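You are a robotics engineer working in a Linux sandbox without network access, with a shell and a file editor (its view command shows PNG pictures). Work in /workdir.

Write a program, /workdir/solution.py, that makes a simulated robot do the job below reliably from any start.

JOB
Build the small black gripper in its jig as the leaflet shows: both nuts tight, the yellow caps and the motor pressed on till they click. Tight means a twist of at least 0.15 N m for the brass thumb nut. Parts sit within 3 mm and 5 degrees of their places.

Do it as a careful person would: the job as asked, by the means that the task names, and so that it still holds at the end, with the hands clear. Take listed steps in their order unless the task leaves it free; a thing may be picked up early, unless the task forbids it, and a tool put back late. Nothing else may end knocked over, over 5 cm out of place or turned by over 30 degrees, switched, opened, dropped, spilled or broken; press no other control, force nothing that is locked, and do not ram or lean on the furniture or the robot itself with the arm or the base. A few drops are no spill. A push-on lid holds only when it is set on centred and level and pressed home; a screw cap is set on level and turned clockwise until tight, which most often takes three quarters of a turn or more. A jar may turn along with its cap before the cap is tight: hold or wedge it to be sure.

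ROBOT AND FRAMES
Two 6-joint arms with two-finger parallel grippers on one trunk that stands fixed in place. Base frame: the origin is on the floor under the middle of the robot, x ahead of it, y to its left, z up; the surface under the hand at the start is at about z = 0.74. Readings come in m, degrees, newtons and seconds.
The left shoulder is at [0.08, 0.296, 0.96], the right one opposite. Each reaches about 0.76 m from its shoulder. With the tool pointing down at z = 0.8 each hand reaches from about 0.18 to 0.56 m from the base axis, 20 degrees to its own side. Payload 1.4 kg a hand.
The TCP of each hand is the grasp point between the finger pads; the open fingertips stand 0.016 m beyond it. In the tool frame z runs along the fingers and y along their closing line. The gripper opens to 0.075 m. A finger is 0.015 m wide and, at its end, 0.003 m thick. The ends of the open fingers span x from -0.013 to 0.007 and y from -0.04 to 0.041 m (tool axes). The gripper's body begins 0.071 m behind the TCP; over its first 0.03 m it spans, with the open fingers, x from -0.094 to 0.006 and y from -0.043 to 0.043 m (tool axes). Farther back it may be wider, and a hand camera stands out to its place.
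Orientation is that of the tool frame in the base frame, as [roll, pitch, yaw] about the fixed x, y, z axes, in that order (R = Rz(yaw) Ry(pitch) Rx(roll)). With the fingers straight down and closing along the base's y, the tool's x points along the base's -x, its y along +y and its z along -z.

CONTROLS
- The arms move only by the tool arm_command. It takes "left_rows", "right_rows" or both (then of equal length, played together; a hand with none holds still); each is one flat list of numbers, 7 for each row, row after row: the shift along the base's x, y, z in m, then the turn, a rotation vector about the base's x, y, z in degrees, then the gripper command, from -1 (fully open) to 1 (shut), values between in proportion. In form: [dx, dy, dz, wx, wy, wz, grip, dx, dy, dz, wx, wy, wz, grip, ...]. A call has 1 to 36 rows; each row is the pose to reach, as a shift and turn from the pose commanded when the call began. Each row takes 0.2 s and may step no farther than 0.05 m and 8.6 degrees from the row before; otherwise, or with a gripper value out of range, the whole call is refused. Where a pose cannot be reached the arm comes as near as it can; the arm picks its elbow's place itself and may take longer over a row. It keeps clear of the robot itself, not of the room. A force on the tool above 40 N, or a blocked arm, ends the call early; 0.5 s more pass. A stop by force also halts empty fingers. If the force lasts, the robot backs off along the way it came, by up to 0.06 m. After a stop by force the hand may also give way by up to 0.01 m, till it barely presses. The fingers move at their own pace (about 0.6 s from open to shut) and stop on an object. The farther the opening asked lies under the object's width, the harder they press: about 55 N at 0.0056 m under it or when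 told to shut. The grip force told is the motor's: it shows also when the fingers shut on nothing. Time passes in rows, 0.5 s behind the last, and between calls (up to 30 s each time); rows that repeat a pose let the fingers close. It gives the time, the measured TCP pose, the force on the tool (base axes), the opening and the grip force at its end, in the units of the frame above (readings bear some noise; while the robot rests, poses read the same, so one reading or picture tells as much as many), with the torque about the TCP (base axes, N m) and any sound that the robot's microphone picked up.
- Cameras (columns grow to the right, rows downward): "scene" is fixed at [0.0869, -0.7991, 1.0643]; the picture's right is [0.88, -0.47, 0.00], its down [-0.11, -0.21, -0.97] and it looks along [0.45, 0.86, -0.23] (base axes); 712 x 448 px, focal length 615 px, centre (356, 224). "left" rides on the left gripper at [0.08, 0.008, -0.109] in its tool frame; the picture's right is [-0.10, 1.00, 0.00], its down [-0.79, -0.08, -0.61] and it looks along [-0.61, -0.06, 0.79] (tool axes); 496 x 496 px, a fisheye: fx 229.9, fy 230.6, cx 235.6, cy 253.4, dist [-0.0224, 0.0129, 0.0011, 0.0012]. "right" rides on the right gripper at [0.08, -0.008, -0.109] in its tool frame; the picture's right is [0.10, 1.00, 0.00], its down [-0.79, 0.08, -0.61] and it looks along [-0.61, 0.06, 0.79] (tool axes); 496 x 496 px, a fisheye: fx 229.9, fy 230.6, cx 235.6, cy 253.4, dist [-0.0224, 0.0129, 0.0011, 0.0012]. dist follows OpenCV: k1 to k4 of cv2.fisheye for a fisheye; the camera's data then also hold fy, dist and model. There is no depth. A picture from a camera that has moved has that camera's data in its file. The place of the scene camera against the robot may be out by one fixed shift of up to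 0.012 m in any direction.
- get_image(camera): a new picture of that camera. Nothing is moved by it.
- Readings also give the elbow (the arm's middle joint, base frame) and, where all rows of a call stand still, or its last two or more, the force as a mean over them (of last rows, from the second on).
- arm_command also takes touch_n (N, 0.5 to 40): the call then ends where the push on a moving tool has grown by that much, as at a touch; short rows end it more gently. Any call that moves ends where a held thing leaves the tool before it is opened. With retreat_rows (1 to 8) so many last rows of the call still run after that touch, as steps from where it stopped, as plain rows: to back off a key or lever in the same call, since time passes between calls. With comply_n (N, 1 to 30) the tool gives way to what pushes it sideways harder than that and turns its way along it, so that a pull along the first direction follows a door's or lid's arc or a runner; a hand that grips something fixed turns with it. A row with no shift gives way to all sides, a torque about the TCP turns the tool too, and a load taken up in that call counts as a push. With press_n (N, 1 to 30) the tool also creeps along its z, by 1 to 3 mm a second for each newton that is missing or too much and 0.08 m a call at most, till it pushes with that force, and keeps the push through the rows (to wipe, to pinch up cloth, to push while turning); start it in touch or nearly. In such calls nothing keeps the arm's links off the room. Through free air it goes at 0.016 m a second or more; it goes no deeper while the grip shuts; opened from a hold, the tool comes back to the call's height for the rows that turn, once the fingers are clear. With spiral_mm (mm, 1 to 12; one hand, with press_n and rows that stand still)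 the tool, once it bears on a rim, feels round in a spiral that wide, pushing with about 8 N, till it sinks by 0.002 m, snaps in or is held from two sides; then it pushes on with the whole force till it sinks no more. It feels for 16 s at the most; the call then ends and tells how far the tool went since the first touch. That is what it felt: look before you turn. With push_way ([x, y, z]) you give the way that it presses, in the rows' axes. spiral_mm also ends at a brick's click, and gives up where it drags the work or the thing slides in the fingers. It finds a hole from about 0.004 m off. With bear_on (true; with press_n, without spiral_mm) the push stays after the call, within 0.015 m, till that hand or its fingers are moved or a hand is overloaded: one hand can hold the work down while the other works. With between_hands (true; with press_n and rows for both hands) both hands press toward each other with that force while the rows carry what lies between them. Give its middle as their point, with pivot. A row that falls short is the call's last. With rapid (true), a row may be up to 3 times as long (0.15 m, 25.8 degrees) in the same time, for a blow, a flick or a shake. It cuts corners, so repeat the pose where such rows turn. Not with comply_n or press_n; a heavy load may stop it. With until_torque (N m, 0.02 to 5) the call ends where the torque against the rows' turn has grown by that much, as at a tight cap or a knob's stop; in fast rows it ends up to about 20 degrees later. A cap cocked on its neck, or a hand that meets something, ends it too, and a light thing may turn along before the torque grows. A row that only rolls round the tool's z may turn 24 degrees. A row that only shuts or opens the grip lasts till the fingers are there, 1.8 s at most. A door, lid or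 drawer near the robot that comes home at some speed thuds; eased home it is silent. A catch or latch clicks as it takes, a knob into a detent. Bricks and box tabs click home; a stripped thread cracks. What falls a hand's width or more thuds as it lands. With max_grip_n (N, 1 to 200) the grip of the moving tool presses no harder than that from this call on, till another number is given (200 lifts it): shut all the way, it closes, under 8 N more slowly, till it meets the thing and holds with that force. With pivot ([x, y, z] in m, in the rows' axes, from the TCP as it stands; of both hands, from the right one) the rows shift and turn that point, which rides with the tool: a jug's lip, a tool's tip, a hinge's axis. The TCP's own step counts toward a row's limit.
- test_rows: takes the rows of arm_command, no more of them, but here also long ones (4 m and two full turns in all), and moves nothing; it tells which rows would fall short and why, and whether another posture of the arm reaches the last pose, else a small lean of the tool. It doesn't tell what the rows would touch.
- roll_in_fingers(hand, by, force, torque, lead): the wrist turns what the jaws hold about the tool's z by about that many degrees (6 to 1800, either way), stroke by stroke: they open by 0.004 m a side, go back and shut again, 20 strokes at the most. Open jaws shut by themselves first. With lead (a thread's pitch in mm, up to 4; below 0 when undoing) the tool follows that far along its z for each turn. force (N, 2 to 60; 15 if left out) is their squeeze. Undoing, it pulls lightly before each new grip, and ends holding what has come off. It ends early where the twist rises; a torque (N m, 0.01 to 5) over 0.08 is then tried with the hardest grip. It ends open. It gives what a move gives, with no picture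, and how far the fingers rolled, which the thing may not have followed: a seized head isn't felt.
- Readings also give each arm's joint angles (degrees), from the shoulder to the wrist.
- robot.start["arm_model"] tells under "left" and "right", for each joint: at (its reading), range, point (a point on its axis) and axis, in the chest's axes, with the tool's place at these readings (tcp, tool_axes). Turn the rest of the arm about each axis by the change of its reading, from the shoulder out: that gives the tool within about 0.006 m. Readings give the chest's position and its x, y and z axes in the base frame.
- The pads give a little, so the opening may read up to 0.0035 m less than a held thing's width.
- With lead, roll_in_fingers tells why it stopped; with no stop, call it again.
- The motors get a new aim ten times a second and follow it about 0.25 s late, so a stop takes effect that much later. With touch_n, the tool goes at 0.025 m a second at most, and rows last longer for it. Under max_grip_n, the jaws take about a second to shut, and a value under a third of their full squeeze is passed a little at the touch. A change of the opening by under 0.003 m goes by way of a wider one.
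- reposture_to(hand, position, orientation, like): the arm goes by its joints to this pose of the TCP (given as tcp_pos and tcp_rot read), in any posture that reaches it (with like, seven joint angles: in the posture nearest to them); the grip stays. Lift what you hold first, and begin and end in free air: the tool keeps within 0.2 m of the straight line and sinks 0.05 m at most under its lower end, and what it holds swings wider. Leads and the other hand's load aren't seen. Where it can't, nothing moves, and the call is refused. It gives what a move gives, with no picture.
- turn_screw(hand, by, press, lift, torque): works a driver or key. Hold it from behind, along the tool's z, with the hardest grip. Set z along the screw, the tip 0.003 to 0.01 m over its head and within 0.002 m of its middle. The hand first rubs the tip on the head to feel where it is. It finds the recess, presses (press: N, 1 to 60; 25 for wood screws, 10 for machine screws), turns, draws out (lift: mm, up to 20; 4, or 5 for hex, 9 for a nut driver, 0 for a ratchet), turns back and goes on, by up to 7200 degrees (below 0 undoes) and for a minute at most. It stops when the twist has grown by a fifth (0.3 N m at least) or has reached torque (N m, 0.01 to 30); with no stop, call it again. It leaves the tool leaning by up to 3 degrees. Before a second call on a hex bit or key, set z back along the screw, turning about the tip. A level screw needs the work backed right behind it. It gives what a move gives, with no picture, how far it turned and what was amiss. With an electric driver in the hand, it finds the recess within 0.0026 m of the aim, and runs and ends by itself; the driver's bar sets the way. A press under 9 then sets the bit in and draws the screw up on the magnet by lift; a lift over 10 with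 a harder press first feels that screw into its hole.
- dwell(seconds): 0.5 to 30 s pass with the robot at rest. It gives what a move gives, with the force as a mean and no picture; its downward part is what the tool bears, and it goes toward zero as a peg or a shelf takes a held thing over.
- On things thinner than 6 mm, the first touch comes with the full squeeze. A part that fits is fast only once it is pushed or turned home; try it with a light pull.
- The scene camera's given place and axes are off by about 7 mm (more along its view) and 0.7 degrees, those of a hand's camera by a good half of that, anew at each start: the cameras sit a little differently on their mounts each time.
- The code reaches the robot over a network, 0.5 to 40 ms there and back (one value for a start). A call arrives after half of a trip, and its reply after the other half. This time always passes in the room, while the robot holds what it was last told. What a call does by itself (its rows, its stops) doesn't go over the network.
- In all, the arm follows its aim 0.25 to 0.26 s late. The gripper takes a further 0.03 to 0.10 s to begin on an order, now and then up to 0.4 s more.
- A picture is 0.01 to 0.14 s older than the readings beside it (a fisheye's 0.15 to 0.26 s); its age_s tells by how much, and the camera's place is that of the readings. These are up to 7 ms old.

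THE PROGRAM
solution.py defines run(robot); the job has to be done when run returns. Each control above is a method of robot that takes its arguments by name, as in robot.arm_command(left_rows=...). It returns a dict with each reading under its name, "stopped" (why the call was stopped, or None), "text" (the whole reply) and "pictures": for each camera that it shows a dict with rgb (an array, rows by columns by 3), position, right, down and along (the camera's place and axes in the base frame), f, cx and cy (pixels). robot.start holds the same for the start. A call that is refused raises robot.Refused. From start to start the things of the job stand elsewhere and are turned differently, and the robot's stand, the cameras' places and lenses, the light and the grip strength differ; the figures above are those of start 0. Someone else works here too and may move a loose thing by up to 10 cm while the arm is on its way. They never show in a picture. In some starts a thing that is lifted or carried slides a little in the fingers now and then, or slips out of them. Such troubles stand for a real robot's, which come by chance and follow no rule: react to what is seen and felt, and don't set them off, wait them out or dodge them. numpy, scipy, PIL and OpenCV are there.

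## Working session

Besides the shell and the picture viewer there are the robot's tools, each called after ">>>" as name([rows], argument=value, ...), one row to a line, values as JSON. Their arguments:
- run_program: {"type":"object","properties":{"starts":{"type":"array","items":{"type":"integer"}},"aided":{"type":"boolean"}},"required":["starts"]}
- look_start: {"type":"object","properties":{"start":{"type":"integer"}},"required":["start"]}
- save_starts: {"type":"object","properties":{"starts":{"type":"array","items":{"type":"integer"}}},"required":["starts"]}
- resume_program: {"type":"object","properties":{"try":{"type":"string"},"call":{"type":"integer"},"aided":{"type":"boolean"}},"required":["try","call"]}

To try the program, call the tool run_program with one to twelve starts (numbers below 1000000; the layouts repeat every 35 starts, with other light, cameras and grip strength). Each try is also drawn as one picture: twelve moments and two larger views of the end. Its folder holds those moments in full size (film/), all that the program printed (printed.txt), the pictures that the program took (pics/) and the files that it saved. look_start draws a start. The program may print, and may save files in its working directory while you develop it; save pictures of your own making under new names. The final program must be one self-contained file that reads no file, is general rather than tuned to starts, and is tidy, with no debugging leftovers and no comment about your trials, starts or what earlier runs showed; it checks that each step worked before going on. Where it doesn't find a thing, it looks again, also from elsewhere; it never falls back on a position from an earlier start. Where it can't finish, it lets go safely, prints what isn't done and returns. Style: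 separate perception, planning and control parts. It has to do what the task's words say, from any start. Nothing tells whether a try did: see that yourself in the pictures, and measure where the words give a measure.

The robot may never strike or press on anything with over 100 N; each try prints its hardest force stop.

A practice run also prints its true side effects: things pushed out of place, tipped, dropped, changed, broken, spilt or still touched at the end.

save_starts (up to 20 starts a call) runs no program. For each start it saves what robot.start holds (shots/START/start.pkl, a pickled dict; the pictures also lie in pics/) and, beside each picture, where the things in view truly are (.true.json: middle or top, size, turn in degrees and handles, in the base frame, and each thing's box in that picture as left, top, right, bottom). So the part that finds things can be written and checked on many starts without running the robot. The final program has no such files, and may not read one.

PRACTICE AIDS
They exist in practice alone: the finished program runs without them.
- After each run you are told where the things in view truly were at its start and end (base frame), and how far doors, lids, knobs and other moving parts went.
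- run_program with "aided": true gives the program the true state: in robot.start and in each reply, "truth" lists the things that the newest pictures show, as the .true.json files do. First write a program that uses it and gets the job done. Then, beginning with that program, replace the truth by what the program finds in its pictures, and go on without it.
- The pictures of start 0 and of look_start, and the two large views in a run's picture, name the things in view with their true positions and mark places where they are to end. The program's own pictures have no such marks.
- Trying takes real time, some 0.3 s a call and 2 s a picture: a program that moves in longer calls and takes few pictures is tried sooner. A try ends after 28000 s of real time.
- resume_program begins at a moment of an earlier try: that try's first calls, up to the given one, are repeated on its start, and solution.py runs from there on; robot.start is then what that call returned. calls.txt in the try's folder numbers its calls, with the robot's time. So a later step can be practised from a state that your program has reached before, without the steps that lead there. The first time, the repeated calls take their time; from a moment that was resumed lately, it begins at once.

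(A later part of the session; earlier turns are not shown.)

```bash
cd /workdir && cat src/a_geometry.py src/b_shape.py src/c_things.py
```

```text
"""Builds the link gripper in its jig, step by step as the leaflet shows.

The file has five parts: geometry, models of the things, perception, planning and control.
Poses are 4 x 4 matrices in metres. The things' drawings are in millimetres, in the jig's
axes: x to the right, y towards the gripper's finger tips, z up.
"""
import functools
import itertools

import cv2
import numpy as np
from scipy import ndimage
from scipy.spatial import ConvexHull
from scipy.spatial.transform import Rotation

# ======================================================================================
# Geometry
# ======================================================================================

MM = 0.001
DEG = np.pi / 180
UP = np.array([0.0, 0.0, 1.0])
HANDS = ("left", "right")
OTHER = {"left": "right", "right": "left"}
OUTWARD = {"left": 1.0, "right": -1.0}


def rot_x(angle):
    c, s = np.cos(angle), np.sin(angle)
    return np.array([[1, 0, 0], [0, c, -s], [0, s, c]])


def rot_y(angle):
    c, s = np.cos(angle), np.sin(angle)
    return np.array([[c, 0, s], [0, 1, 0], [-s, 0, c]])


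def rot_z(angle):
    c, s = np.cos(angle), np.sin(angle)
    return np.array([[c, -s, 0], [s, c, 0], [0, 0, 1]])


def rot_of(vector):
    return cv2.Rodrigues(np.asarray(vector, float))[0]


def vector_of(rotation):
    return Rotation.from_matrix(rotation).as_rotvec()


def pose(position=(0, 0, 0), rotation=None):
    matrix = np.eye(4)
    matrix[:3, 3] = position
    if rotation is not None:
        matrix[:3, :3] = rotation
    return matrix


def flat_pose(x, y, z, yaw=0.0):
    return pose((x, y, z), rot_z(yaw))


def inverse(matrix):
    return pose(-matrix[:3, :3].T @ matrix[:3, 3], matrix[:3, :3].T)


def apply(matrix, points):
    return np.asarray(points) @ matrix[:3, :3].T + matrix[:3, 3]


def nudged(matrix, step):
    """The pose shifted by step[:3] and turned about its own origin by step[3:], in outer axes."""
    return pose(matrix[:3, 3] + step[:3], rot_of(step[3:]) @ matrix[:3, :3])


def difference(to, since):
    """The step for which nudged(since, step) equals to."""
    return np.r_[to[:3, 3] - since[:3, 3], vector_of(to[:3, :3] @ since[:3, :3].T)]


def raised(matrix, height):
    return pose(matrix[:3, 3] + height * UP, matrix[:3, :3])


def yaw_of(matrix):
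    return np.arctan2(matrix[1, 0] - matrix[0, 1], matrix[0, 0] + matrix[1, 1])


def tilt_of(matrix):
    return np.arccos(np.clip(matrix[2, 2], -1, 1))


def wrapped(angle, period=2 * np.pi):
    return (angle + period / 2) % period - period / 2


def length(vectors):
    return np.linalg.norm(vectors, axis=-1)


def unit(vectors):
    return vectors / (length(vectors)[..., None] + 1e-12)


# ======================================================================================
# Models of the things
# ======================================================================================


def arc(centre, radius, start, end, step=15):
    angles = np.linspace(start, end, max(2, round(abs(end - start) / step) + 1)) * DEG
    return np.asarray(centre) + radius * np.c_[np.cos(angles), np.sin(angles)]


def circle(centre, diameter):
    return arc(centre, diameter / 2, 0, 350, 10)


def rounded(corners, radii):
    """A polygon whose corners are rounded off with the given radii."""
    corners, points = np.asarray(corners, float), []
    for i, radius in enumerate(np.broadcast_to(radii, len(corners))):
        before = unit(corners[i] - corners[i - 1])
        after = unit(corners[(i + 1) % len(corners)] - corners[i])
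        turn = np.arctan2(before[0] * after[1] - before[1] * after[0], before @ after)
        inward = np.sign(turn) * np.array([-before[1], before[0]])
        centre = corners[i] + radius * (inward - before * abs(np.tan(turn / 2)))
        start = np.arctan2(-inward[1], -inward[0]) / DEG
        points += list(arc(centre, radius, start, start + turn / DEG)) if radius else [corners[i]]
    return np.array(points)


def box(x0, y0, x1, y1, radius=0):
    return rounded([(x0, y0), (x1, y0), (x1, y1), (x0, y1)], radius)


def mirrored(outline):
    return (np.asarray(outline) * (-1, 1))[::-1]


def teeth(count, root, tip, foot_width, tip_width, phase):
    """The outline of a spur gear, with one tooth at the angle phase (degrees)."""
    flank = np.array([(root, -foot_width / 2, 0), (tip, -tip_width / 2, 0),
                      (tip, tip_width / 2, 0), (root, foot_width / 2, 0)])
    return np.vstack([flank @ rot_z((phase + 360 * i / count) * DEG).T for i in range(count)])[:, :2]


class Solid:
    """An upright prism: a counter-clockwise outline with holes, between two heights (mm)."""

    def __init__(self, material, bottom, top, outline, holes=(), spacing=1.2):
        self.material, self.bottom, self.top, self.spacing = material, bottom, top, spacing
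        self.outline, self.holes = np.asarray(outline, float), list(holes)

    def mirror(self):
        return Solid(self.material, self.bottom, self.top, mirrored(self.outline),
                     [mirrored(hole) for hole in self.holes], self.spacing)

    def loops(self):
        return [self.outline] + [hole[::-1] for hole in self.holes]


class Edges:
    """Sample points on a thing's edges: place, direction, outward side and material."""

    def __init__(self, points, tangents, outward, materials):
        self.points, self.tangents, self.outward, self.materials = points, tangents, outward, materials

    def __len__(self):
        return len(self.points)

    def __getitem__(self, chosen):
        return Edges(self.points[chosen], self.tangents[chosen], self.outward[chosen], self.materials[chosen])


class Shape:
    """A rigid thing made of solids. It tells which edges a camera sees and what it hides."""

    CELL = 0.25 * MM

    def __init__(self, solids):
        self.solids = solids
        corners = np.vstack([solid.outline for solid in solids])
        self.low = np.r_[corners.min(0) - 1, min(solid.bottom for solid in solids)] * MM
        self.high = np.r_[corners.max(0) + 1, max(solid.top for solid in solids)] * MM
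        self.middle = (self.low + self.high) / 2
        self.radius = length(corners * MM - self.middle[:2]).max()
        self._sample_edges()
        self._draw_heights()

    def _sample_edges(self):
        """Each sample has the normals of the two faces that meet in it."""
        rows = []
        for solid in self.solids:
            if solid.material is None:
                continue
            material = MATERIALS.index(solid.material)
            for loop in solid.loops():
                sides = np.roll(loop, -1, 0) - loop
                ends = np.cumsum(length(sides))
                along = np.c_[unit(sides), np.zeros(len(loop))]
                normals = np.cross(along, UP)
                count = round(ends[-1] / solid.spacing)
                for distance in (np.arange(count) + 0.5) * ends[-1] / count:
                    i = np.searchsorted(ends, distance)
                    x, y = loop[i] + sides[i] - (ends[i] - distance) * along[i, :2]
                    rows.append((x, y, solid.top, *along[i], *normals[i], *UP, material))
                    rows.append((x, y, solid.bottom, *along[i], *normals[i], *-UP, material))
                for i in np.flatnonzero(np.cross(np.roll(along, 1, 0), along)[:, 2] > 0):
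                    for z in np.arange(solid.bottom + 1, solid.top - 0.9, solid.spacing):
                        rows.append((*loop[i], z, *UP, *normals[i - 1], *normals[i], material))
        rows = np.array(rows)
        self.points, self.tangents = rows[:, :3] * MM, rows[:, 3:6]
        self.faces, self.materials = (rows[:, 6:9], rows[:, 9:12]), rows[:, 12].astype(int)

    def _draw_heights(self):
        size = np.ceil((self.high - self.low)[:2] / self.CELL).astype(int) + 1
        self.heights = np.full(size, self.low[2] - MM, np.float32)
        for solid in sorted(self.solids, key=lambda solid: solid.top):
            mask = np.zeros(size, np.uint8)
            loops = [(loop * MM - self.low[:2])[:, ::-1] / self.CELL for loop in solid.loops()]
            cv2.fillPoly(mask, [np.round(loop).astype(np.int32) for loop in loops], 1)
            self.heights[cv2.erode(mask, np.ones((3, 3))) > 0] = solid.top * MM

    def height_at(self, points):
        cells = np.round((points[..., :2] - self.low[:2]) / self.CELL).astype(int)
        cells = np.clip(cells, 0, np.array(self.heights.shape) - 1)
        return self.heights[cells[..., 0], cells[..., 1]]

    def edges_from(self, eye):
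        """The outlines, and the creases round the top faces, that are turned to the eye."""
        first, second = (np.sum((eye - self.points) * face, 1) > 0 for face in self.faces)
        crease = first & second & (self.faces[1][:, 2] > 0.5)
        outward = np.where(crease[:, None], self.faces[0] - UP, self.faces[0] + self.faces[1])
        materials = np.where(crease, CREASE_OF[self.materials], self.materials)
        edges = Edges(self.points, self.tangents, outward, materials)
        edges = edges[((first != second) | crease) & (materials >= 0)]
        return edges[~self.hides(edges.points + 0.3 * MM * unit(self._lift(edges)), eye)]

    @staticmethod
    def _lift(edges):
        return np.c_[edges.outward[:, :2], np.abs(edges.outward[:, 2])]

    def hides(self, points, eye):
        """Which of the points (in this thing's frame) are hidden behind it from the eye."""
        rays = eye - points + 1e-9
        bounds = np.sort([(self.low - points) / rays, (self.high - points) / rays], axis=0)
        enter = np.maximum(bounds[0].max(1), 0.6 * MM / length(rays))
        leave = np.minimum(bounds[1].min(1), 1.0)
        hidden = leave > enter
        if hidden.any():
            span = (leave - enter)[hidden]
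            steps = np.linspace(0, 1, int(np.clip((span * length(rays[hidden])).max() / MM, 2, 70)))
            way = points[hidden, None] + (enter[hidden, None] + span[:, None] * steps)[..., None] * rays[hidden, None]
            hidden[hidden] = (self.height_at(way) - 0.2 * MM > way[..., 2]).any(1)
        return hidden


class Hulls:
    """Convex bodies that stand in a camera's way."""

    def __init__(self, corner_sets, margin):
        self.planes = [np.unique(ConvexHull(corners).equations.round(6), axis=0) for corners in corner_sets]
        self.margin = margin

    def hides(self, points, eye):
        hidden = np.zeros(len(points), bool)
        for planes in self.planes:
            start = points @ planes[:, :3].T + planes[:, 3] - self.margin
            rate = (eye - points) @ planes[:, :3].T + 1e-12
            enter = np.where(rate < 0, -start / rate, 0).max(1)
            leave = np.where(rate > 0, -start / rate, 1).min(1)
            hidden |= np.maximum(enter, 0) < np.minimum(leave, 1)
        return hidden


# For each material, the mix of red, green and blue that falls on leaving it. Bare metal
# mirrors its surroundings, so any change of colour counts there.
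EDGE_COLOURS = {
    "black": (-0.45, -0.35, -0.2), "green": (-1.2, 0.6, 0.0), "plate": (-0.95, 0.0, 1.0),
    "red": (0.6, -0.9, 0.0), "blue": (-0.6, 0.0, 0.5), "yellow": (0.2, 0.45, -0.95),
    "white": (0.0, 0.3, 0.7), "crease": (0.5, 0.5, 0.5), "metal": (0.0, 0.0, 0.0),
}
MATERIALS = list(EDGE_COLOURS)
METAL = MATERIALS.index("metal")
CREASES = {"plate": "crease", "red": "crease", "blue": "crease", "yellow": "crease", "metal": "metal"}
CREASE_OF = np.array([MATERIALS.index(CREASES[name]) if name in CREASES else -1 for name in MATERIALS])

def pin(centre, diameter, bottom, top, material="metal"):
    return Solid(material, bottom, top, circle(centre, diameter), spacing=0.8)


def both_sides(solids):
    return solids + [solid.mirror() for solid in solids]


TABLE = 0.74
JIG_PLATE = 10 * MM
LINK_ANGLE = 40
LINK_ARM = 42 * np.array([np.cos(LINK_ANGLE * DEG), np.sin(LINK_ANGLE * DEG)])
GEAR_PIN, IDLER_PIN = np.array([16.3, 0.0]), np.array([8.0, 24.0])
STUD, PINION_PIN, SENSOR_SEAT = np.array([46.0, -28.2]), np.array([-16.3, -26.4]), np.array([18.0, -29.0])
FINGER_TAB = np.array([-26.7, 68.0])
PLATE_OUTLINE = rounded([(-55, -41), (55, -41), (55, 13), (17, 13), (17, 33), (-17, 33), (-17, 13), (-55, 13)],
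                        [6.5, 6.5, 6.5, 0, 6.5, 6.5, 0, 6.5])


def jig_solids():
    def slot(centre, start, end):
        bend = arc(centre, 7.4, LINK_ANGLE + 90, LINK_ANGLE - 90, 20)
        run_out = [point + LINK_ARM * (at - point[axis]) / LINK_ARM[axis]
                   for point, (axis, at) in ((bend[0], start), (bend[-1], end))]
        return np.vstack([run_out[0], bend, run_out[1]])

    rest = np.vstack([slot(GEAR_PIN + LINK_ARM, (0, 29), (1, 19.3)), (64, 19.3), (64, 66.2), (29, 66.2),
                      slot(IDLER_PIN + LINK_ARM, (0, 29), (0, 29))])
    return [Solid("plate", -JIG_PLATE / MM, 0, box(-84.2, -79.3, 84.2, 115), spacing=3)] + both_sides([
        Solid("green", 0, 4.9, [(42, -47.8), (62, -47.8), (62, -33.9), (55.8, -33.9), (55.8, -41.5), (42, -41.5)]),
        Solid("green", 0, 4.9, [(42, 14), (55.8, 14), (55.8, 4.3), (62, 4.3), (62, 20.2), (42, 20.2)]),
        Solid("green", 0, 15.4, box(15.2, 88.3, 26.8, 103.9)),
        Solid(None, 0, 8, box(29, 19.3, 64, 66.2)),
        Solid("green", 8, 10, rest)])


def body_solids():
    return [Solid("black", 0, 8, PLATE_OUTLINE), Solid("black", 0, 16, box(-14.5, -60, 14.5, -41)),
            pin(PINION_PIN, 5.5, 8, 14.5), pin(SENSOR_SEAT - (6, 0), 4, 8, 14), pin(SENSOR_SEAT + (6, 0), 4, 8, 14),
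            *both_sides([pin(GEAR_PIN, 6, 8, 20.5), pin(IDLER_PIN, 6, 8, 20.5),
                         pin(STUD, 11.6, 8, 16), pin(STUD, 5, 16, 34)])]


def idler_solids():
    outline = np.vstack([arc((0, 0), 6.5, 90, 270), arc((42, 0), 6.5, -90, 90)])
    return [Solid("metal", 0, 7, outline, [circle((0, 0), 6.7)]), pin((42, 0), 5.8, 7, 23)]


def gear_link_solids():
    gear = teeth(16, 13.5, 17.5, 3.0, 1.4, 17.0)
    gear = gear[(gear[:, 0] < 0) | (abs(gear[:, 1]) > 7)]
    outline = np.vstack([gear, (12, -6.5), arc((42, 0), 6.5, -90, 90), (12, 6.5)])
    return [Solid("metal", 0, 7, outline, [circle((0, 0), 6.7)]), pin((42, 0), 5.8, 7, 23)]


def finger_solids():
    spine = np.array([(0, 0), IDLER_PIN - GEAR_PIN, (FINGER_TAB[0], 51.7), (FINGER_TAB[0], 75.5)])
    ways = unit(np.diff(spine, axis=0))
    angles, normals = np.arctan2(ways[:, 1], ways[:, 0]) / DEG, ways[:, ::-1] * (1, -1)
    widths = np.array([7.4, 7.0, 7.0])
    mitres = np.array([np.linalg.solve(normals[i:i + 2], widths[i:i + 2]) for i in (0, 1)])
    outline = np.vstack([arc(spine[0], widths[0], angles[0] + 90, angles[0] + 270), spine[1:3] + mitres,
                         arc(spine[3], widths[2], angles[2] - 90, angles[2] + 90), (spine[1:3] - mitres)[::-1]])
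    return [Solid("black", 0, 7, outline, [circle(hole, 6.7) for hole in spine[:2]]),
            Solid("black", 7, 25, box(*(FINGER_TAB - (3, 11)), *(FINGER_TAB + (3, 11))))]


def cover_solids():
    holes = [circle(at * (side, 1), size) for side in (-1, 1) for at, size in ((GEAR_PIN, 7.5), (IDLER_PIN, 7.5), (STUD, 6.3))]
    return [Solid("black", 0, 6, PLATE_OUTLINE, holes + [circle(PINION_PIN, 17)])]


class Kind:
    """A kind of thing: its shape, its colour at the height shown_at, and the turn that maps it on itself."""

    def __init__(self, name, solids, tone=None, period=360, shown_at=5):
        self.name, self.shape, self.tone = name, Shape(solids), tone
        self.period, self.shown_at = period * DEG, shown_at * MM


class Thing:
    """One thing of a kind, at a pose."""

    def __init__(self, kind, place, score=1.0):
        self.kind, self.place, self.score = kind, place, score

    @property
    def middle(self):
        return apply(self.place, self.kind.shape.middle)

    def overlaps(self, other):
        """Whether the two claim the same patch of the table."""
        small, large = sorted((self, other), key=lambda thing: thing.kind.shape.radius)
        if length(self.middle[:2] - other.middle[:2]) > large.kind.shape.radius + small.kind.shape.radius:
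            return False
        points = 0.8 * small.kind.shape.points + 0.2 * small.kind.shape.middle
        heights = large.kind.shape.height_at(apply(inverse(large.place) @ small.place, points))
        return np.mean(heights > large.kind.shape.low[2]) > 0.25


JIG = Kind("jig", jig_solids())
BODY = Kind("body", body_solids(), "black")
BRASS_LINK = Kind("brass gear link", gear_link_solids(), "brass")
STEEL_LINK = Kind("steel gear link", gear_link_solids(), "steel")
IDLER = Kind("idler link", idler_solids(), "steel")
SENSOR = Kind("sensor", [Solid("blue", 0, 8, box(-12, -7, 12, 7, 2), [circle((x, 0), 4.8) for x in (-6, 6)], 0.8)], "blue", 180)
PINION = Kind("pinion", [Solid("white", 0, 7, teeth(10, 7.7, 11.5, 3.0, 1.4, 0), spacing=0.8),
                         pin((0, 0), 8, 7, 21.5, "white")], "white", 36)
LEFT_FINGER = Kind("left finger", [solid.mirror() for solid in finger_solids()], "black")
RIGHT_FINGER = Kind("right finger", finger_solids(), "black")
CAP = Kind("cap", [pin((0, 0), 14, 0, 12.5, "yellow")], "yellow", 0)
PAD = Kind("pad", [Solid("red", 0, 16, box(-7.5, -15, 7.5, 15, 2.2), [box(-3.5, -11.4, 3.5, 11.4)])], "red", 180)
COVER = Kind("cover", cover_solids(), "black")
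NUT = Kind("nut", [Solid("metal", 0, 16, circle((0, 0), 24), [circle((0, 0), 7)])], "brass", 0)
MOTOR = Kind("motor", [pin((0, 0), 25.3, 0, 45), pin((0, 0), 24, 45, 50, "black")], "black", 0, shown_at=48)

# A robot finger in the tool's axes, with y counted from its pad: the outline that the hand's
# camera sees, and cross-sections as (z, x of its back, y of its inner face, y of its outer face).
FINGER_OUTLINE = np.array([(6.3, 23.3, -49.8), (6.3, 15.9, -31.8), (6.3, 7.6, -12.0), (6.3, 3.1, 13.2), (5.9, 2.6, 16.0),
                           (6.0, 0.1, 14.9), (-4.3, -0.2, 14.0), (-20.7, 0.3, -2.4), (-44.3, 2.2, -27.0)]) * MM
FINGER_SECTIONS = np.array([(16, -4, 0, 2.8), (-12, -28, 0.8, 7.6), (-48, -80, 3, 23), (-60, -93, 3.6, 24)]) * MM
FINGER_FRONT = 6.3 * MM
FULL_OPENING = 75 * MM


class OpenFingers:
    """The outline of the fully opened fingers, for locating the hand in its own camera."""

    def __init__(self):
        rows = []
        outwards = [(0, 1, 0)] * 4 + [(0, 0, 1)] + [(0, -1, 0)] * 3
        for side in ((1, 1, 1), (1, -1, 1)):
            for start, end, outward in zip(FINGER_OUTLINE, FINGER_OUTLINE[1:], outwards):
                count = max(2, round(length(end - start) / (1.5 * MM)))
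                for share in (np.arange(count) + 0.5) / count:
                    point = start + share * (end - start) + (0, FULL_OPENING / 2, 0)
                    rows.append(np.array([point, unit(end - start), outward]) * side)
        self.edges = Edges(*np.swapaxes(rows, 0, 1), np.full(len(rows), MATERIALS.index("black")))

    def edges_from(self, _eye):
        return self.edges


@functools.lru_cache(maxsize=None)
def hand_hulls(opening_mm, margin=1.5 * MM):
    """The fingers and the gripper's body, as things that block a view."""
    corner_sets = [list(itertools.product((-0.095, 0.01), (-0.063, 0.063), (-0.09, -0.05))),
                   list(itertools.product((-0.078, -0.01), (-0.034, 0.034), (-0.25, -0.09)))]
    for side in (-1, 1):
        sections = [[(x, side * (opening_mm * MM / 2 + y), z) for x in (back, FINGER_FRONT) for y in faces]
                    for z, back, *faces in FINGER_SECTIONS]
        corner_sets += [lower + upper for lower, upper in zip(sections, sections[1:])]
    return Hulls(corner_sets, margin)
```

```bash
cd /workdir && cat src/c_arm.py src/d_vision.py src/e_calibrate.py
```

```text
SHOULDER_OUT, UPPER_ARM, WRIST = 0.02, 0.264, 0.074
FOREARM, FLANGE = np.array([-0.06, 0, 0.245]), np.array([0.044, 0, 0.1663])
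JOINT_RANGES = np.array([(-140, 140), (-85, 115), (20, 170), (-86, 86), (-86, 86), (-116, 116)]) * DEG


def tool_rotation(heading, tilt, roll=0.0):
    """The fingers point down, leaning by tilt towards the heading; the camera trails behind."""
    return rot_z(heading) @ rot_x(roll) @ rot_y(np.pi - tilt)


class Arm:
    """The kinematics of one arm, with the errors of its joints and of its camera's mount.

    The errors are: six joint offsets, six for the mount, the sag of three joints under the
    arm's weight, the lean of its stand, and the play of the joints.
    """

    ERROR_SPREAD = np.r_[np.array([0.8, 0.8, 0.8, 3, 3, 3]) * DEG, 4.5 * MM, 3 * MM, 4.5 * MM, [0.4 * DEG] * 3,
                         [0.8 * DEG] * 3, 0.3 * DEG, 1.0 * DEG, np.array([0.12] + [0.05] * 5) * DEG]

    def __init__(self, hand, chest):
        side = OUTWARD[hand]
        self.hand, self.base = hand, np.asarray(chest) + (0.0603, 0.3 * side, 0)
        self.drawn_mount = pose((0.0802, 0.008 * side, -0.1095),
                                rot_z(5.58 * DEG * side) @ rot_y(-37.76 * DEG) @ rot_z(np.pi / 2))
        self.errors = np.zeros(len(self.ERROR_SPREAD))

    def forward(self, joints):
        """The tool's pose for an arm without errors, which is how the robot reckons."""
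        turn, position = rot_z(joints[0]), self.base
        for link, angle in zip(((SHOULDER_OUT, 0, 0), (0, 0, UPPER_ARM), FOREARM), joints[1:4]):
            position, turn = position + turn @ link, turn @ rot_y(angle)
        position, turn = position + turn[:, 2] * WRIST, turn @ rot_x(joints[4]) @ rot_z(joints[5])
        return pose(position + turn @ FLANGE, turn)

    def backward(self, poses):
        """The inverse of forward, for any number of poses; not a number where out of reach."""
        wrist = poses[..., :3, 3] - poses[..., :3, :3] @ FLANGE - self.base
        swing = np.arctan2(wrist[..., 1], wrist[..., 0])
        cos, sin = np.cos(swing)[..., None], np.sin(swing)[..., None]
        ahead, aside = cos * poses[..., 0, :3] + sin * poses[..., 1, :3], cos * poses[..., 1, :3] - sin * poses[..., 0, :3]
        pitch = np.arctan2(ahead[..., 2], poses[..., 2, 2]) % (2 * np.pi)
        out = length(wrist[..., :2]) - SHOULDER_OUT - WRIST * np.sin(pitch)
        up = wrist[..., 2] - WRIST * np.cos(pitch)
        forearm = length(FOREARM)
        fold = (out ** 2 + up ** 2 - UPPER_ARM ** 2 - forearm ** 2) / (2 * UPPER_ARM * forearm)
        bend = np.arccos(np.where(abs(fold) <= 1, fold, np.nan))
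        shoulder = np.arctan2(out, up) - np.arctan2(forearm * np.sin(bend), UPPER_ARM + forearm * np.cos(bend))
        elbow = bend - np.arctan2(FOREARM[0], FOREARM[2])
        return np.stack([swing, shoulder, elbow, pitch - shoulder - elbow, np.arcsin(np.clip(-aside[..., 2], -1, 1)),
                         np.arctan2(aside[..., 0], aside[..., 1])], -1)

    def deviation(self, joints, errors):
        """How far the links stand off what the motors read."""
        levers = np.sin(np.cumsum(joints[..., 1:4], -1) - (0, 0.24, 0)) * (0.75, 0.48, 0.17)
        loads = np.cumsum(levers[..., ::-1], -1)[..., ::-1] * (1, 2, 6)
        deviation = np.zeros(joints.shape) + errors[:6]
        deviation[..., 1:4] += errors[12:15] * (loads - (0.9, 1.0, 0.3))
        return deviation

    def tool(self, joints, trend=0.0, errors=None):
        """The tool's true pose; trend is the way that each joint last turned."""
        errors = self.errors if errors is None else errors
        return self.lean(errors) @ self.forward(joints + self.deviation(joints, errors) - trend * errors[17:])

    def lean(self, errors):
        return pose(self.base, rot_x(errors[15]) @ rot_y(errors[16])) @ pose(-self.base)

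    def mount(self, errors=None):
        return nudged(self.drawn_mount, (self.errors if errors is None else errors)[6:12])

    def joints_for(self, poses):
        """The motor angles that bring the tool truly to the poses."""
        joints = self.backward(inverse(self.lean(self.errors)) @ poses)
        return joints - self.deviation(joints - self.errors[:6], self.errors)

    def leeway(self, poses):
        """How far the tightest joint stays from its end at the poses; negative if out of reach."""
        joints = self.joints_for(poses)
        return np.nan_to_num(np.minimum(joints - JOINT_RANGES[:, 0], JOINT_RANGES[:, 1] - joints).min(-1), nan=-1.0)

    def bearing(self, point):
        return np.arctan2(point[1] - self.base[1], point[0] - self.base[0])

    def station(self, bearing, reach, height, tilt):
        """A pose that faces away from the shoulder, at a height above the table."""
        x, y, _ = self.base + rot_z(bearing) @ (reach, 0, 0)
        return pose((x, y, TABLE + height), tool_rotation(bearing, tilt))


# ======================================================================================
# Perception: fitting the models to the pictures
# ======================================================================================


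def sample(image, pixels):
    """The image's values at sub-pixel places, given as an array of shape (rows, columns, 2)."""
    return cv2.remap(image, pixels.astype(np.float32), None, cv2.INTER_LINEAR)


class View:
    """One picture of a hand's camera, with the fisheye's model and the state of the arm."""

    FIELD = 246.0
    USEFUL_ROWS = 400

    def __init__(self, picture, arm, joints, trend, opening):
        self.rgb = np.asarray(picture["rgb"])
        self.focal = np.array([picture["f"], picture["fy"]])
        self.centre = np.array([picture["cx"], picture["cy"]])
        self.distortion = np.r_[np.asarray(picture["dist"])[::-1], 1.0]
        self.gain = 140.0 / max(np.percentile(self.rgb[20:230:2, 100:380:2, 1], 75), 70)
        self.arm, self.joints, self.trend, self.opening = arm, joints, trend, opening
        self.camera = self.reckoned_camera()

    def reckoned_camera(self, errors=None):
        return self.arm.tool(self.joints, self.trend, errors) @ self.arm.mount(errors)

    def own_hand(self, margin=1.5 * MM):
        """The hand that carries the camera, as a blocker."""
        return hand_hulls(round(self.opening / MM), margin), inverse(self.arm.mount())

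    def pixels_of(self, points):
        return self.project(apply(inverse(self.camera), points))

    def free_pixels(self):
        """A mask of the pixels that show the room rather than the hand or the lens's rim."""
        grid = np.dstack(np.meshgrid(*[np.arange(1.5, len(self.rgb), 4)] * 2))
        hand, mount = hand_hulls(round(self.opening / MM), 4 * MM), self.arm.mount()
        hidden = hand.hides(apply(mount, self.rays(grid.reshape(-1, 2))), mount[:3, 3]).reshape(grid.shape[:2])
        return cv2.resize((self.shows(grid) & ~hidden).astype(np.uint8), self.rgb.shape[:2])

    def project(self, points):
        """Pixels of points that are given in the camera's frame."""
        off_axis = length(points[..., :2]) + 1e-12
        angle = np.arctan2(off_axis, points[..., 2])
        scale = angle * np.polyval(self.distortion, angle ** 2) / off_axis
        return self.centre + self.focal * scale[..., None] * points[..., :2]

    def rays(self, pixels):
        plane = (np.asarray(pixels, float) - self.centre) / self.focal
        angle = bent = length(plane)
        for _ in range(4):
            angle = bent / np.polyval(self.distortion, angle ** 2)
        return np.concatenate([unit(plane) * np.sin(angle)[..., None], np.cos(angle)[..., None]], -1)

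    def shows(self, pixels):
        inside = (pixels > 4).all(-1) & (pixels < (self.rgb.shape[1] - 5, self.USEFUL_ROWS - 5)).all(-1)
        return inside & (length(pixels - self.centre) < self.FIELD)

    def edge_strength(self, pixels, normals, materials, blur):
        """How well the picture at pixels (edges x trials x 2) looks like each edge."""
        across, down = gradients(self, blur)
        normals = normals.astype(np.float32)[:, None]
        fall = -(sample(across, pixels) * normals[..., :1] + sample(down, pixels) * normals[..., 1:])
        colours = np.array(list(EDGE_COLOURS.values()), np.float32)[materials]
        strength = np.einsum("nkc,nc->nk", fall, colours)
        metal = materials == METAL
        if metal.any():
            red, green, blue = np.moveaxis(fall[metal], -1, 0)
            strength[metal] = np.hypot(0.5 * red + 0.5 * green, 2.0 * blue - 1.4 * red)
        return np.maximum(strength, 0)


@functools.lru_cache(maxsize=7)
def gradients(view, blur):
    smooth = cv2.GaussianBlur(view.rgb[:view.USEFUL_ROWS].astype(np.float32), (0, 0), blur)
    scale = view.gain * np.hypot(blur, 0.9) / 8
    return [cv2.Sobel(smooth, -1, *order, scale=scale) for order in ((1, 0), (0, 1))]


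class Sighting:
    """The edges of one thing in one view. pose_of(x) is the thing's pose in the camera's frame."""

    def __init__(self, view, shape, pose_of, blockers=(), weight=1.0):
        self.view, self.shape, self.pose_of = view, shape, pose_of
        self.blockers, self.weight = blockers, weight
        self.support, self.count = 0.0, 0

    def choose_edges(self, x):
        """Keeps the edges that are in sight; blockers are (thing, pose in the camera's frame)."""
        seen = self.pose_of(x)
        edges = self.shape.edges_from(inverse(seen)[:3, 3])
        edges = edges[self.view.shows(self.view.project(apply(seen, edges.points)))]
        for blocker, place in self.blockers:
            into = inverse(place)
            edges = edges[~blocker.hides(apply(into @ seen, edges.points), into[:3, 3])]
        self.edges, self.count = edges, len(edges)
        self.pixels = self.project(x)
        along = self.view.project(apply(seen, edges.points + MM * edges.tangents)) - self.pixels
        outward = self.view.project(apply(seen, edges.points + MM * edges.outward)) - self.pixels
        normals = unit(along[:, ::-1] * (1, -1))
        self.normals = normals * np.where(np.sum(normals * outward, 1) < 0, -1, 1)[:, None]
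        self.share = np.clip(length(along) / 2, 0.05, 1.0)

    def project(self, x):
        return self.view.project(apply(self.pose_of(x), self.edges.points))

    def slopes(self, x, scales):
        """How far each edge point moves in the picture for one unit of each unknown."""
        return np.stack([(self.project(x + 1e-3 * step) - self.pixels) * 1e3 for step in np.diag(scales)], -1)

    def find_candidates(self, reach):
        """The three strongest edges of the picture along each edge point's normal."""
        offsets = np.arange(-reach, reach + 0.1, 0.5)
        places = self.pixels[:, None] + offsets[:, None] * self.normals[:, None]
        profile = self.view.edge_strength(places, self.normals, self.edges.materials, 0.6)
        before, at, after = profile[:, :-4], profile[:, 2:-2], profile[:, 4:]
        peaks = np.where((at >= profile[:, 1:-3]) & (at > profile[:, 3:-1]), at, 0)
        exact = offsets[2:-2] + np.clip(0.5 * (after - before) / np.maximum(2 * at - before - after, 1e-3), -0.6, 0.6)
        best = np.argsort(-peaks, 1)[:, :3]
        self.found = np.take_along_axis(exact, best, 1)
        self.quality = clearness(np.take_along_axis(peaks, best, 1))

    def pull(self, moved, width):
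        """For edge points moved so far: the way left to the picture's edge, and its weight."""
        gaps = self.found - moved[:, None]
        liking = self.quality * np.exp(-0.5 * (gaps / width) ** 2)
        total = liking.sum(1) + 1e-9
        self.support = np.average(liking.max(1), weights=self.share)
        weights = self.weight * self.share * self.quality[np.arange(len(gaps)), liking.argmax(1)]
        return (liking * gaps).sum(1) / total, weights * total / (total + 0.15)


def clearness(strength):
    return strength ** 2 / (strength ** 2 + 5.0 ** 2)


def align(sightings, spread, start=None, reaches=(6, 3)):
    """Finds the unknowns x for which the models' edges lie on the pictures' edges.

    spread tells how far from zero each unknown is expected. Returns x and the information
    matrix that the pictures give about it.
    """
    spread = np.asarray(spread, float)
    x = np.zeros(len(spread)) if start is None else np.array(start, float)
    information = np.zeros((len(x), len(x)))
    for reach in reaches:
        for sighting in sightings:
            sighting.choose_edges(x)
        used = [sighting for sighting in sightings if sighting.count >= 6]
        slopes = [np.einsum("nck,nc->nk", sighting.slopes(x, spread), sighting.normals) for sighting in used]
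        for sighting in used:
            sighting.find_candidates(reach + 1)
        step = np.zeros(len(x))
        for width in np.geomspace(reach / 2.5, max(0.7, reach / 6), 8):
            information, gradient = np.zeros_like(information), -(x / spread + step)
            for sighting, slope in zip(used, slopes):
                gaps, weights = sighting.pull(slope @ step, width)
                weighted = slope.T * weights / width ** 2
                information += weighted @ slope
                gradient += weighted @ gaps
            step += np.linalg.solve(information + np.eye(len(x)), gradient)
        x += step * spread
    return x, information / np.outer(spread, spread)


def sweep(sightings, start, steps, blur=1.2, most=130):
    """Tries all the given steps from start. Returns the best unknowns and their score."""
    scores, total = np.zeros(len(steps)), 1e-9
    for sighting in sightings:
        sighting.choose_edges(start)
        if sighting.count < 6:
            continue
        some = np.random.default_rng(0).permutation(sighting.count)[:most]
        slopes = sighting.slopes(start, np.full(len(start), 0.01))[some] * 100
        places = sighting.pixels[some, None] + np.swapaxes(slopes @ steps.T, 1, 2)
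        strength = sighting.view.edge_strength(places, sighting.normals[some], sighting.edges.materials[some], blur)
        scores += sighting.share[some] @ (strength / (strength + 8.0))
        total += sighting.share[some].sum()
    return start + steps[scores.argmax()], scores.max() / total


def lattice(*axes):
    """All combinations of steps; each axis is (half range, pitch), or None to stay."""
    ranges = [[0.0] if axis is None else axis[1] * np.arange(-round(axis[0] / axis[1]), round(axis[0] / axis[1]) + 1)
              for axis in axes]
    return np.array(list(itertools.product(*ranges)))


# ======================================================================================
# Perception: the jig, and the arms' errors measured against it
# ======================================================================================

ARM_SCATTER = np.r_[[0.6 * MM] * 3, [0.15 * DEG] * 3]


class Grid:
    """Square cells over the table; rows run along the base's x and columns along its y."""

    def __init__(self, low, high, cell):
        self.low, self.cell = np.asarray(low, float), cell
        axes = [np.arange(start, end, cell) for start, end in zip(low, high)]
        self.places = np.dstack(np.meshgrid(*axes, indexing="ij"))
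        self.shape = self.places.shape[:2]

    def points(self, height):
        return np.dstack([self.places, np.full(self.shape, TABLE + height)])

    def cells(self, points):
        cells = np.clip(np.round((points[..., :2] - self.low) / self.cell).astype(int), 0, np.array(self.shape) - 1)
        return cells[..., 0], cells[..., 1]


def jig_pattern(yaw, cell):
    """The jig from above: where it is green, and where its white plate shows."""
    patch = Grid((-0.14, -0.14), (0.1401, 0.1401), cell)
    heights = JIG.shape.height_at(patch.points(0) @ rot_z(yaw))
    return cv2.GaussianBlur(np.dstack([heights > MM, heights > -MM]).astype(np.float32), (0, 0), 1.2)


def spot_jig(view):
    """The jig's rough pose in the view's camera, found by its colours."""
    grid = Grid((0.15, -0.45), (0.9, 0.45), 4 * MM)
    pixels = view.pixels_of(grid.points(JIG_PLATE))
    red, green, blue = np.moveaxis(np.log(sample(view.rgb, pixels) + 12.0), -1, 0)
    seen = sample(view.free_pixels(), pixels) > 0
    if seen.mean() < 0.1:
        return None
    greenness, paleness = (shade - np.median(shade[seen]) for shade in (green - red, blue))
    colours = np.dstack([(greenness > 0.4) & (abs(blue - green + 0.2) < 0.22), (paleness > 0.25) | (greenness > 0.4)])
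    colours = (colours & seen[..., None]).astype(np.float32)
    matches = []
    for yaw in np.arange(0, 360, 10) * DEG:
        pattern = jig_pattern(yaw, grid.cell)
        pattern = (pattern - pattern.mean((0, 1))) * np.float32([4, 1])
        _, score, _, (column, row) = cv2.minMaxLoc(cv2.matchTemplate(colours, pattern, cv2.TM_CCORR))
        matches.append((score, *(grid.places[row, column] + 0.14), yaw))
    _, x, y, yaw = max(matches)
    return inverse(view.camera) @ flat_pose(x, y, TABLE + JIG_PLATE, yaw)


def measure_jig(view, guess, rough):
    """The jig's pose in the camera and the information about it, or None if it does not fit."""
    sighting = Sighting(view, JIG.shape, lambda x: guess @ nudged(np.eye(4), x), [view.own_hand(4 * MM)])
    span = 12 * MM if rough else 8 * MM
    steps = lattice((span, 2 * MM), (span, 2 * MM), (span, span), None, None, (4 * DEG, 2 * DEG) if rough else None)
    start, _ = sweep([sighting], np.zeros(6), steps, 2.0 if rough else 1.2)
    x, information = align([sighting], [15 * MM] * 3 + [4 * DEG] * 3, start, (12, 8, 5, 3) if rough else (5, 3))
    if sighting.count < 200 or sighting.support < 0.5:
        return None
    return view, sighting.pose_of(x), information


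def measure_mount(arm, views):
    """Finds how the camera sits on the hand from the open fingers' outline; returns its covariance."""
    fingers, spread = OpenFingers(), arm.ERROR_SPREAD[6:12]
    sightings = [Sighting(view, fingers, lambda x: inverse(nudged(arm.drawn_mount, x))) for view in views]
    start, _ = sweep(sightings, np.zeros(6), lattice(*[(12 * MM, 2 * MM)] * 3, None, None, None), 2.0)
    arm.errors[6:12], information = align(sightings, spread, start, (8, 5, 3))
    return np.linalg.inv(information / len(views) + np.diag(spread ** -2)) + np.diag((spread / 8) ** 2)


def whitener(covariance):
    return np.linalg.inv(np.linalg.cholesky(covariance))


def fit_arm_errors(arms, mounts, measurements, jig):
    """Fits both arms' errors and the jig's place to the measurements; returns the jig's pose."""
    size = len(Arm.ERROR_SPREAD)
    spread = np.r_[0.05, 0.05, 10 * DEG, Arm.ERROR_SPREAD, Arm.ERROR_SPREAD]
    columns = {hand: np.r_[:3, 3 + i * size:3 + (i + 1) * size] for i, hand in enumerate(HANDS)}

    def misfit(view, seen, values, shift=np.zeros(6)):
        place = nudged(jig, np.r_[values[:2], 0, 0, 0, values[2]])
        return difference(inverse(seen) @ inverse(nudged(view.reckoned_camera(values[3:]), shift)) @ place, np.eye(4))

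    x = np.r_[0, 0, 0, arms["left"].errors, arms["right"].errors]
    for tolerance in (100, 30, 10, 5, 5):
        normal, gradient = np.eye(len(x)), -x / spread
        for hand, (mount, covariance) in mounts.items():
            own = columns[hand][9:15]
            slopes = whitener(covariance) * spread[own]
            normal[np.ix_(own, own)] += slopes.T @ slopes
            gradient[own] += slopes.T @ whitener(covariance) @ (mount - x[own])
        for view, seen, information in measurements:
            own = columns[view.arm.hand]
            gap = misfit(view, seen, x[own])
            slopes = np.array([misfit(view, seen, x[own] + step) - gap for step in np.diag(spread[own] / 100)]).T * 100
            scatter = np.array([misfit(view, seen, x[own], step) - gap for step in np.diag(ARM_SCATTER)]).T
            weights = whitener(8 * np.linalg.inv(information) + scatter @ scatter.T)
            weights /= np.hypot(1, length(weights @ gap) / tolerance)
            normal[np.ix_(own, own)] += (weights @ slopes).T @ weights @ slopes
            gradient[own] -= (weights @ slopes).T @ weights @ gap
        x += spread * np.linalg.solve(normal, gradient)
    for hand, arm in arms.items():
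        arm.errors = x[columns[hand][3:]]
    return nudged(jig, np.r_[x[:2], 0, 0, 0, x[2]])


def calibrate(arms, views, jig=None):
    """Finds the jig and the arms' errors from the views. Returns None if the jig is not seen."""
    mounts = {}
    for hand, arm in arms.items():
        covariance = measure_mount(arm, [view for view in views if view.arm is arm][-6:])
        mounts[hand] = arm.errors[6:12].copy(), covariance
    for rough in (True, False) if jig is None else (False,):
        measurements = []
        for view in views:
            view.camera = view.reckoned_camera()
            guess = spot_jig(view) if rough else inverse(view.camera) @ jig
            measurements += [] if guess is None else filter(None, [measure_jig(view, guess, rough)])
        if len({view.arm.hand for view, _, _ in measurements}) < 2:
            return None
        if rough:
            places = np.array([view.camera @ seen for view, seen, _ in measurements])
            typical = min(places, key=lambda place: abs(places - place).sum())
            jig = flat_pose(*typical[:2, 3], TABLE + JIG_PLATE, yaw_of(typical))
        jig = fit_arm_errors(arms, mounts, measurements, jig)
    for view in views:
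        view.camera = view.reckoned_camera()
    return jig
```

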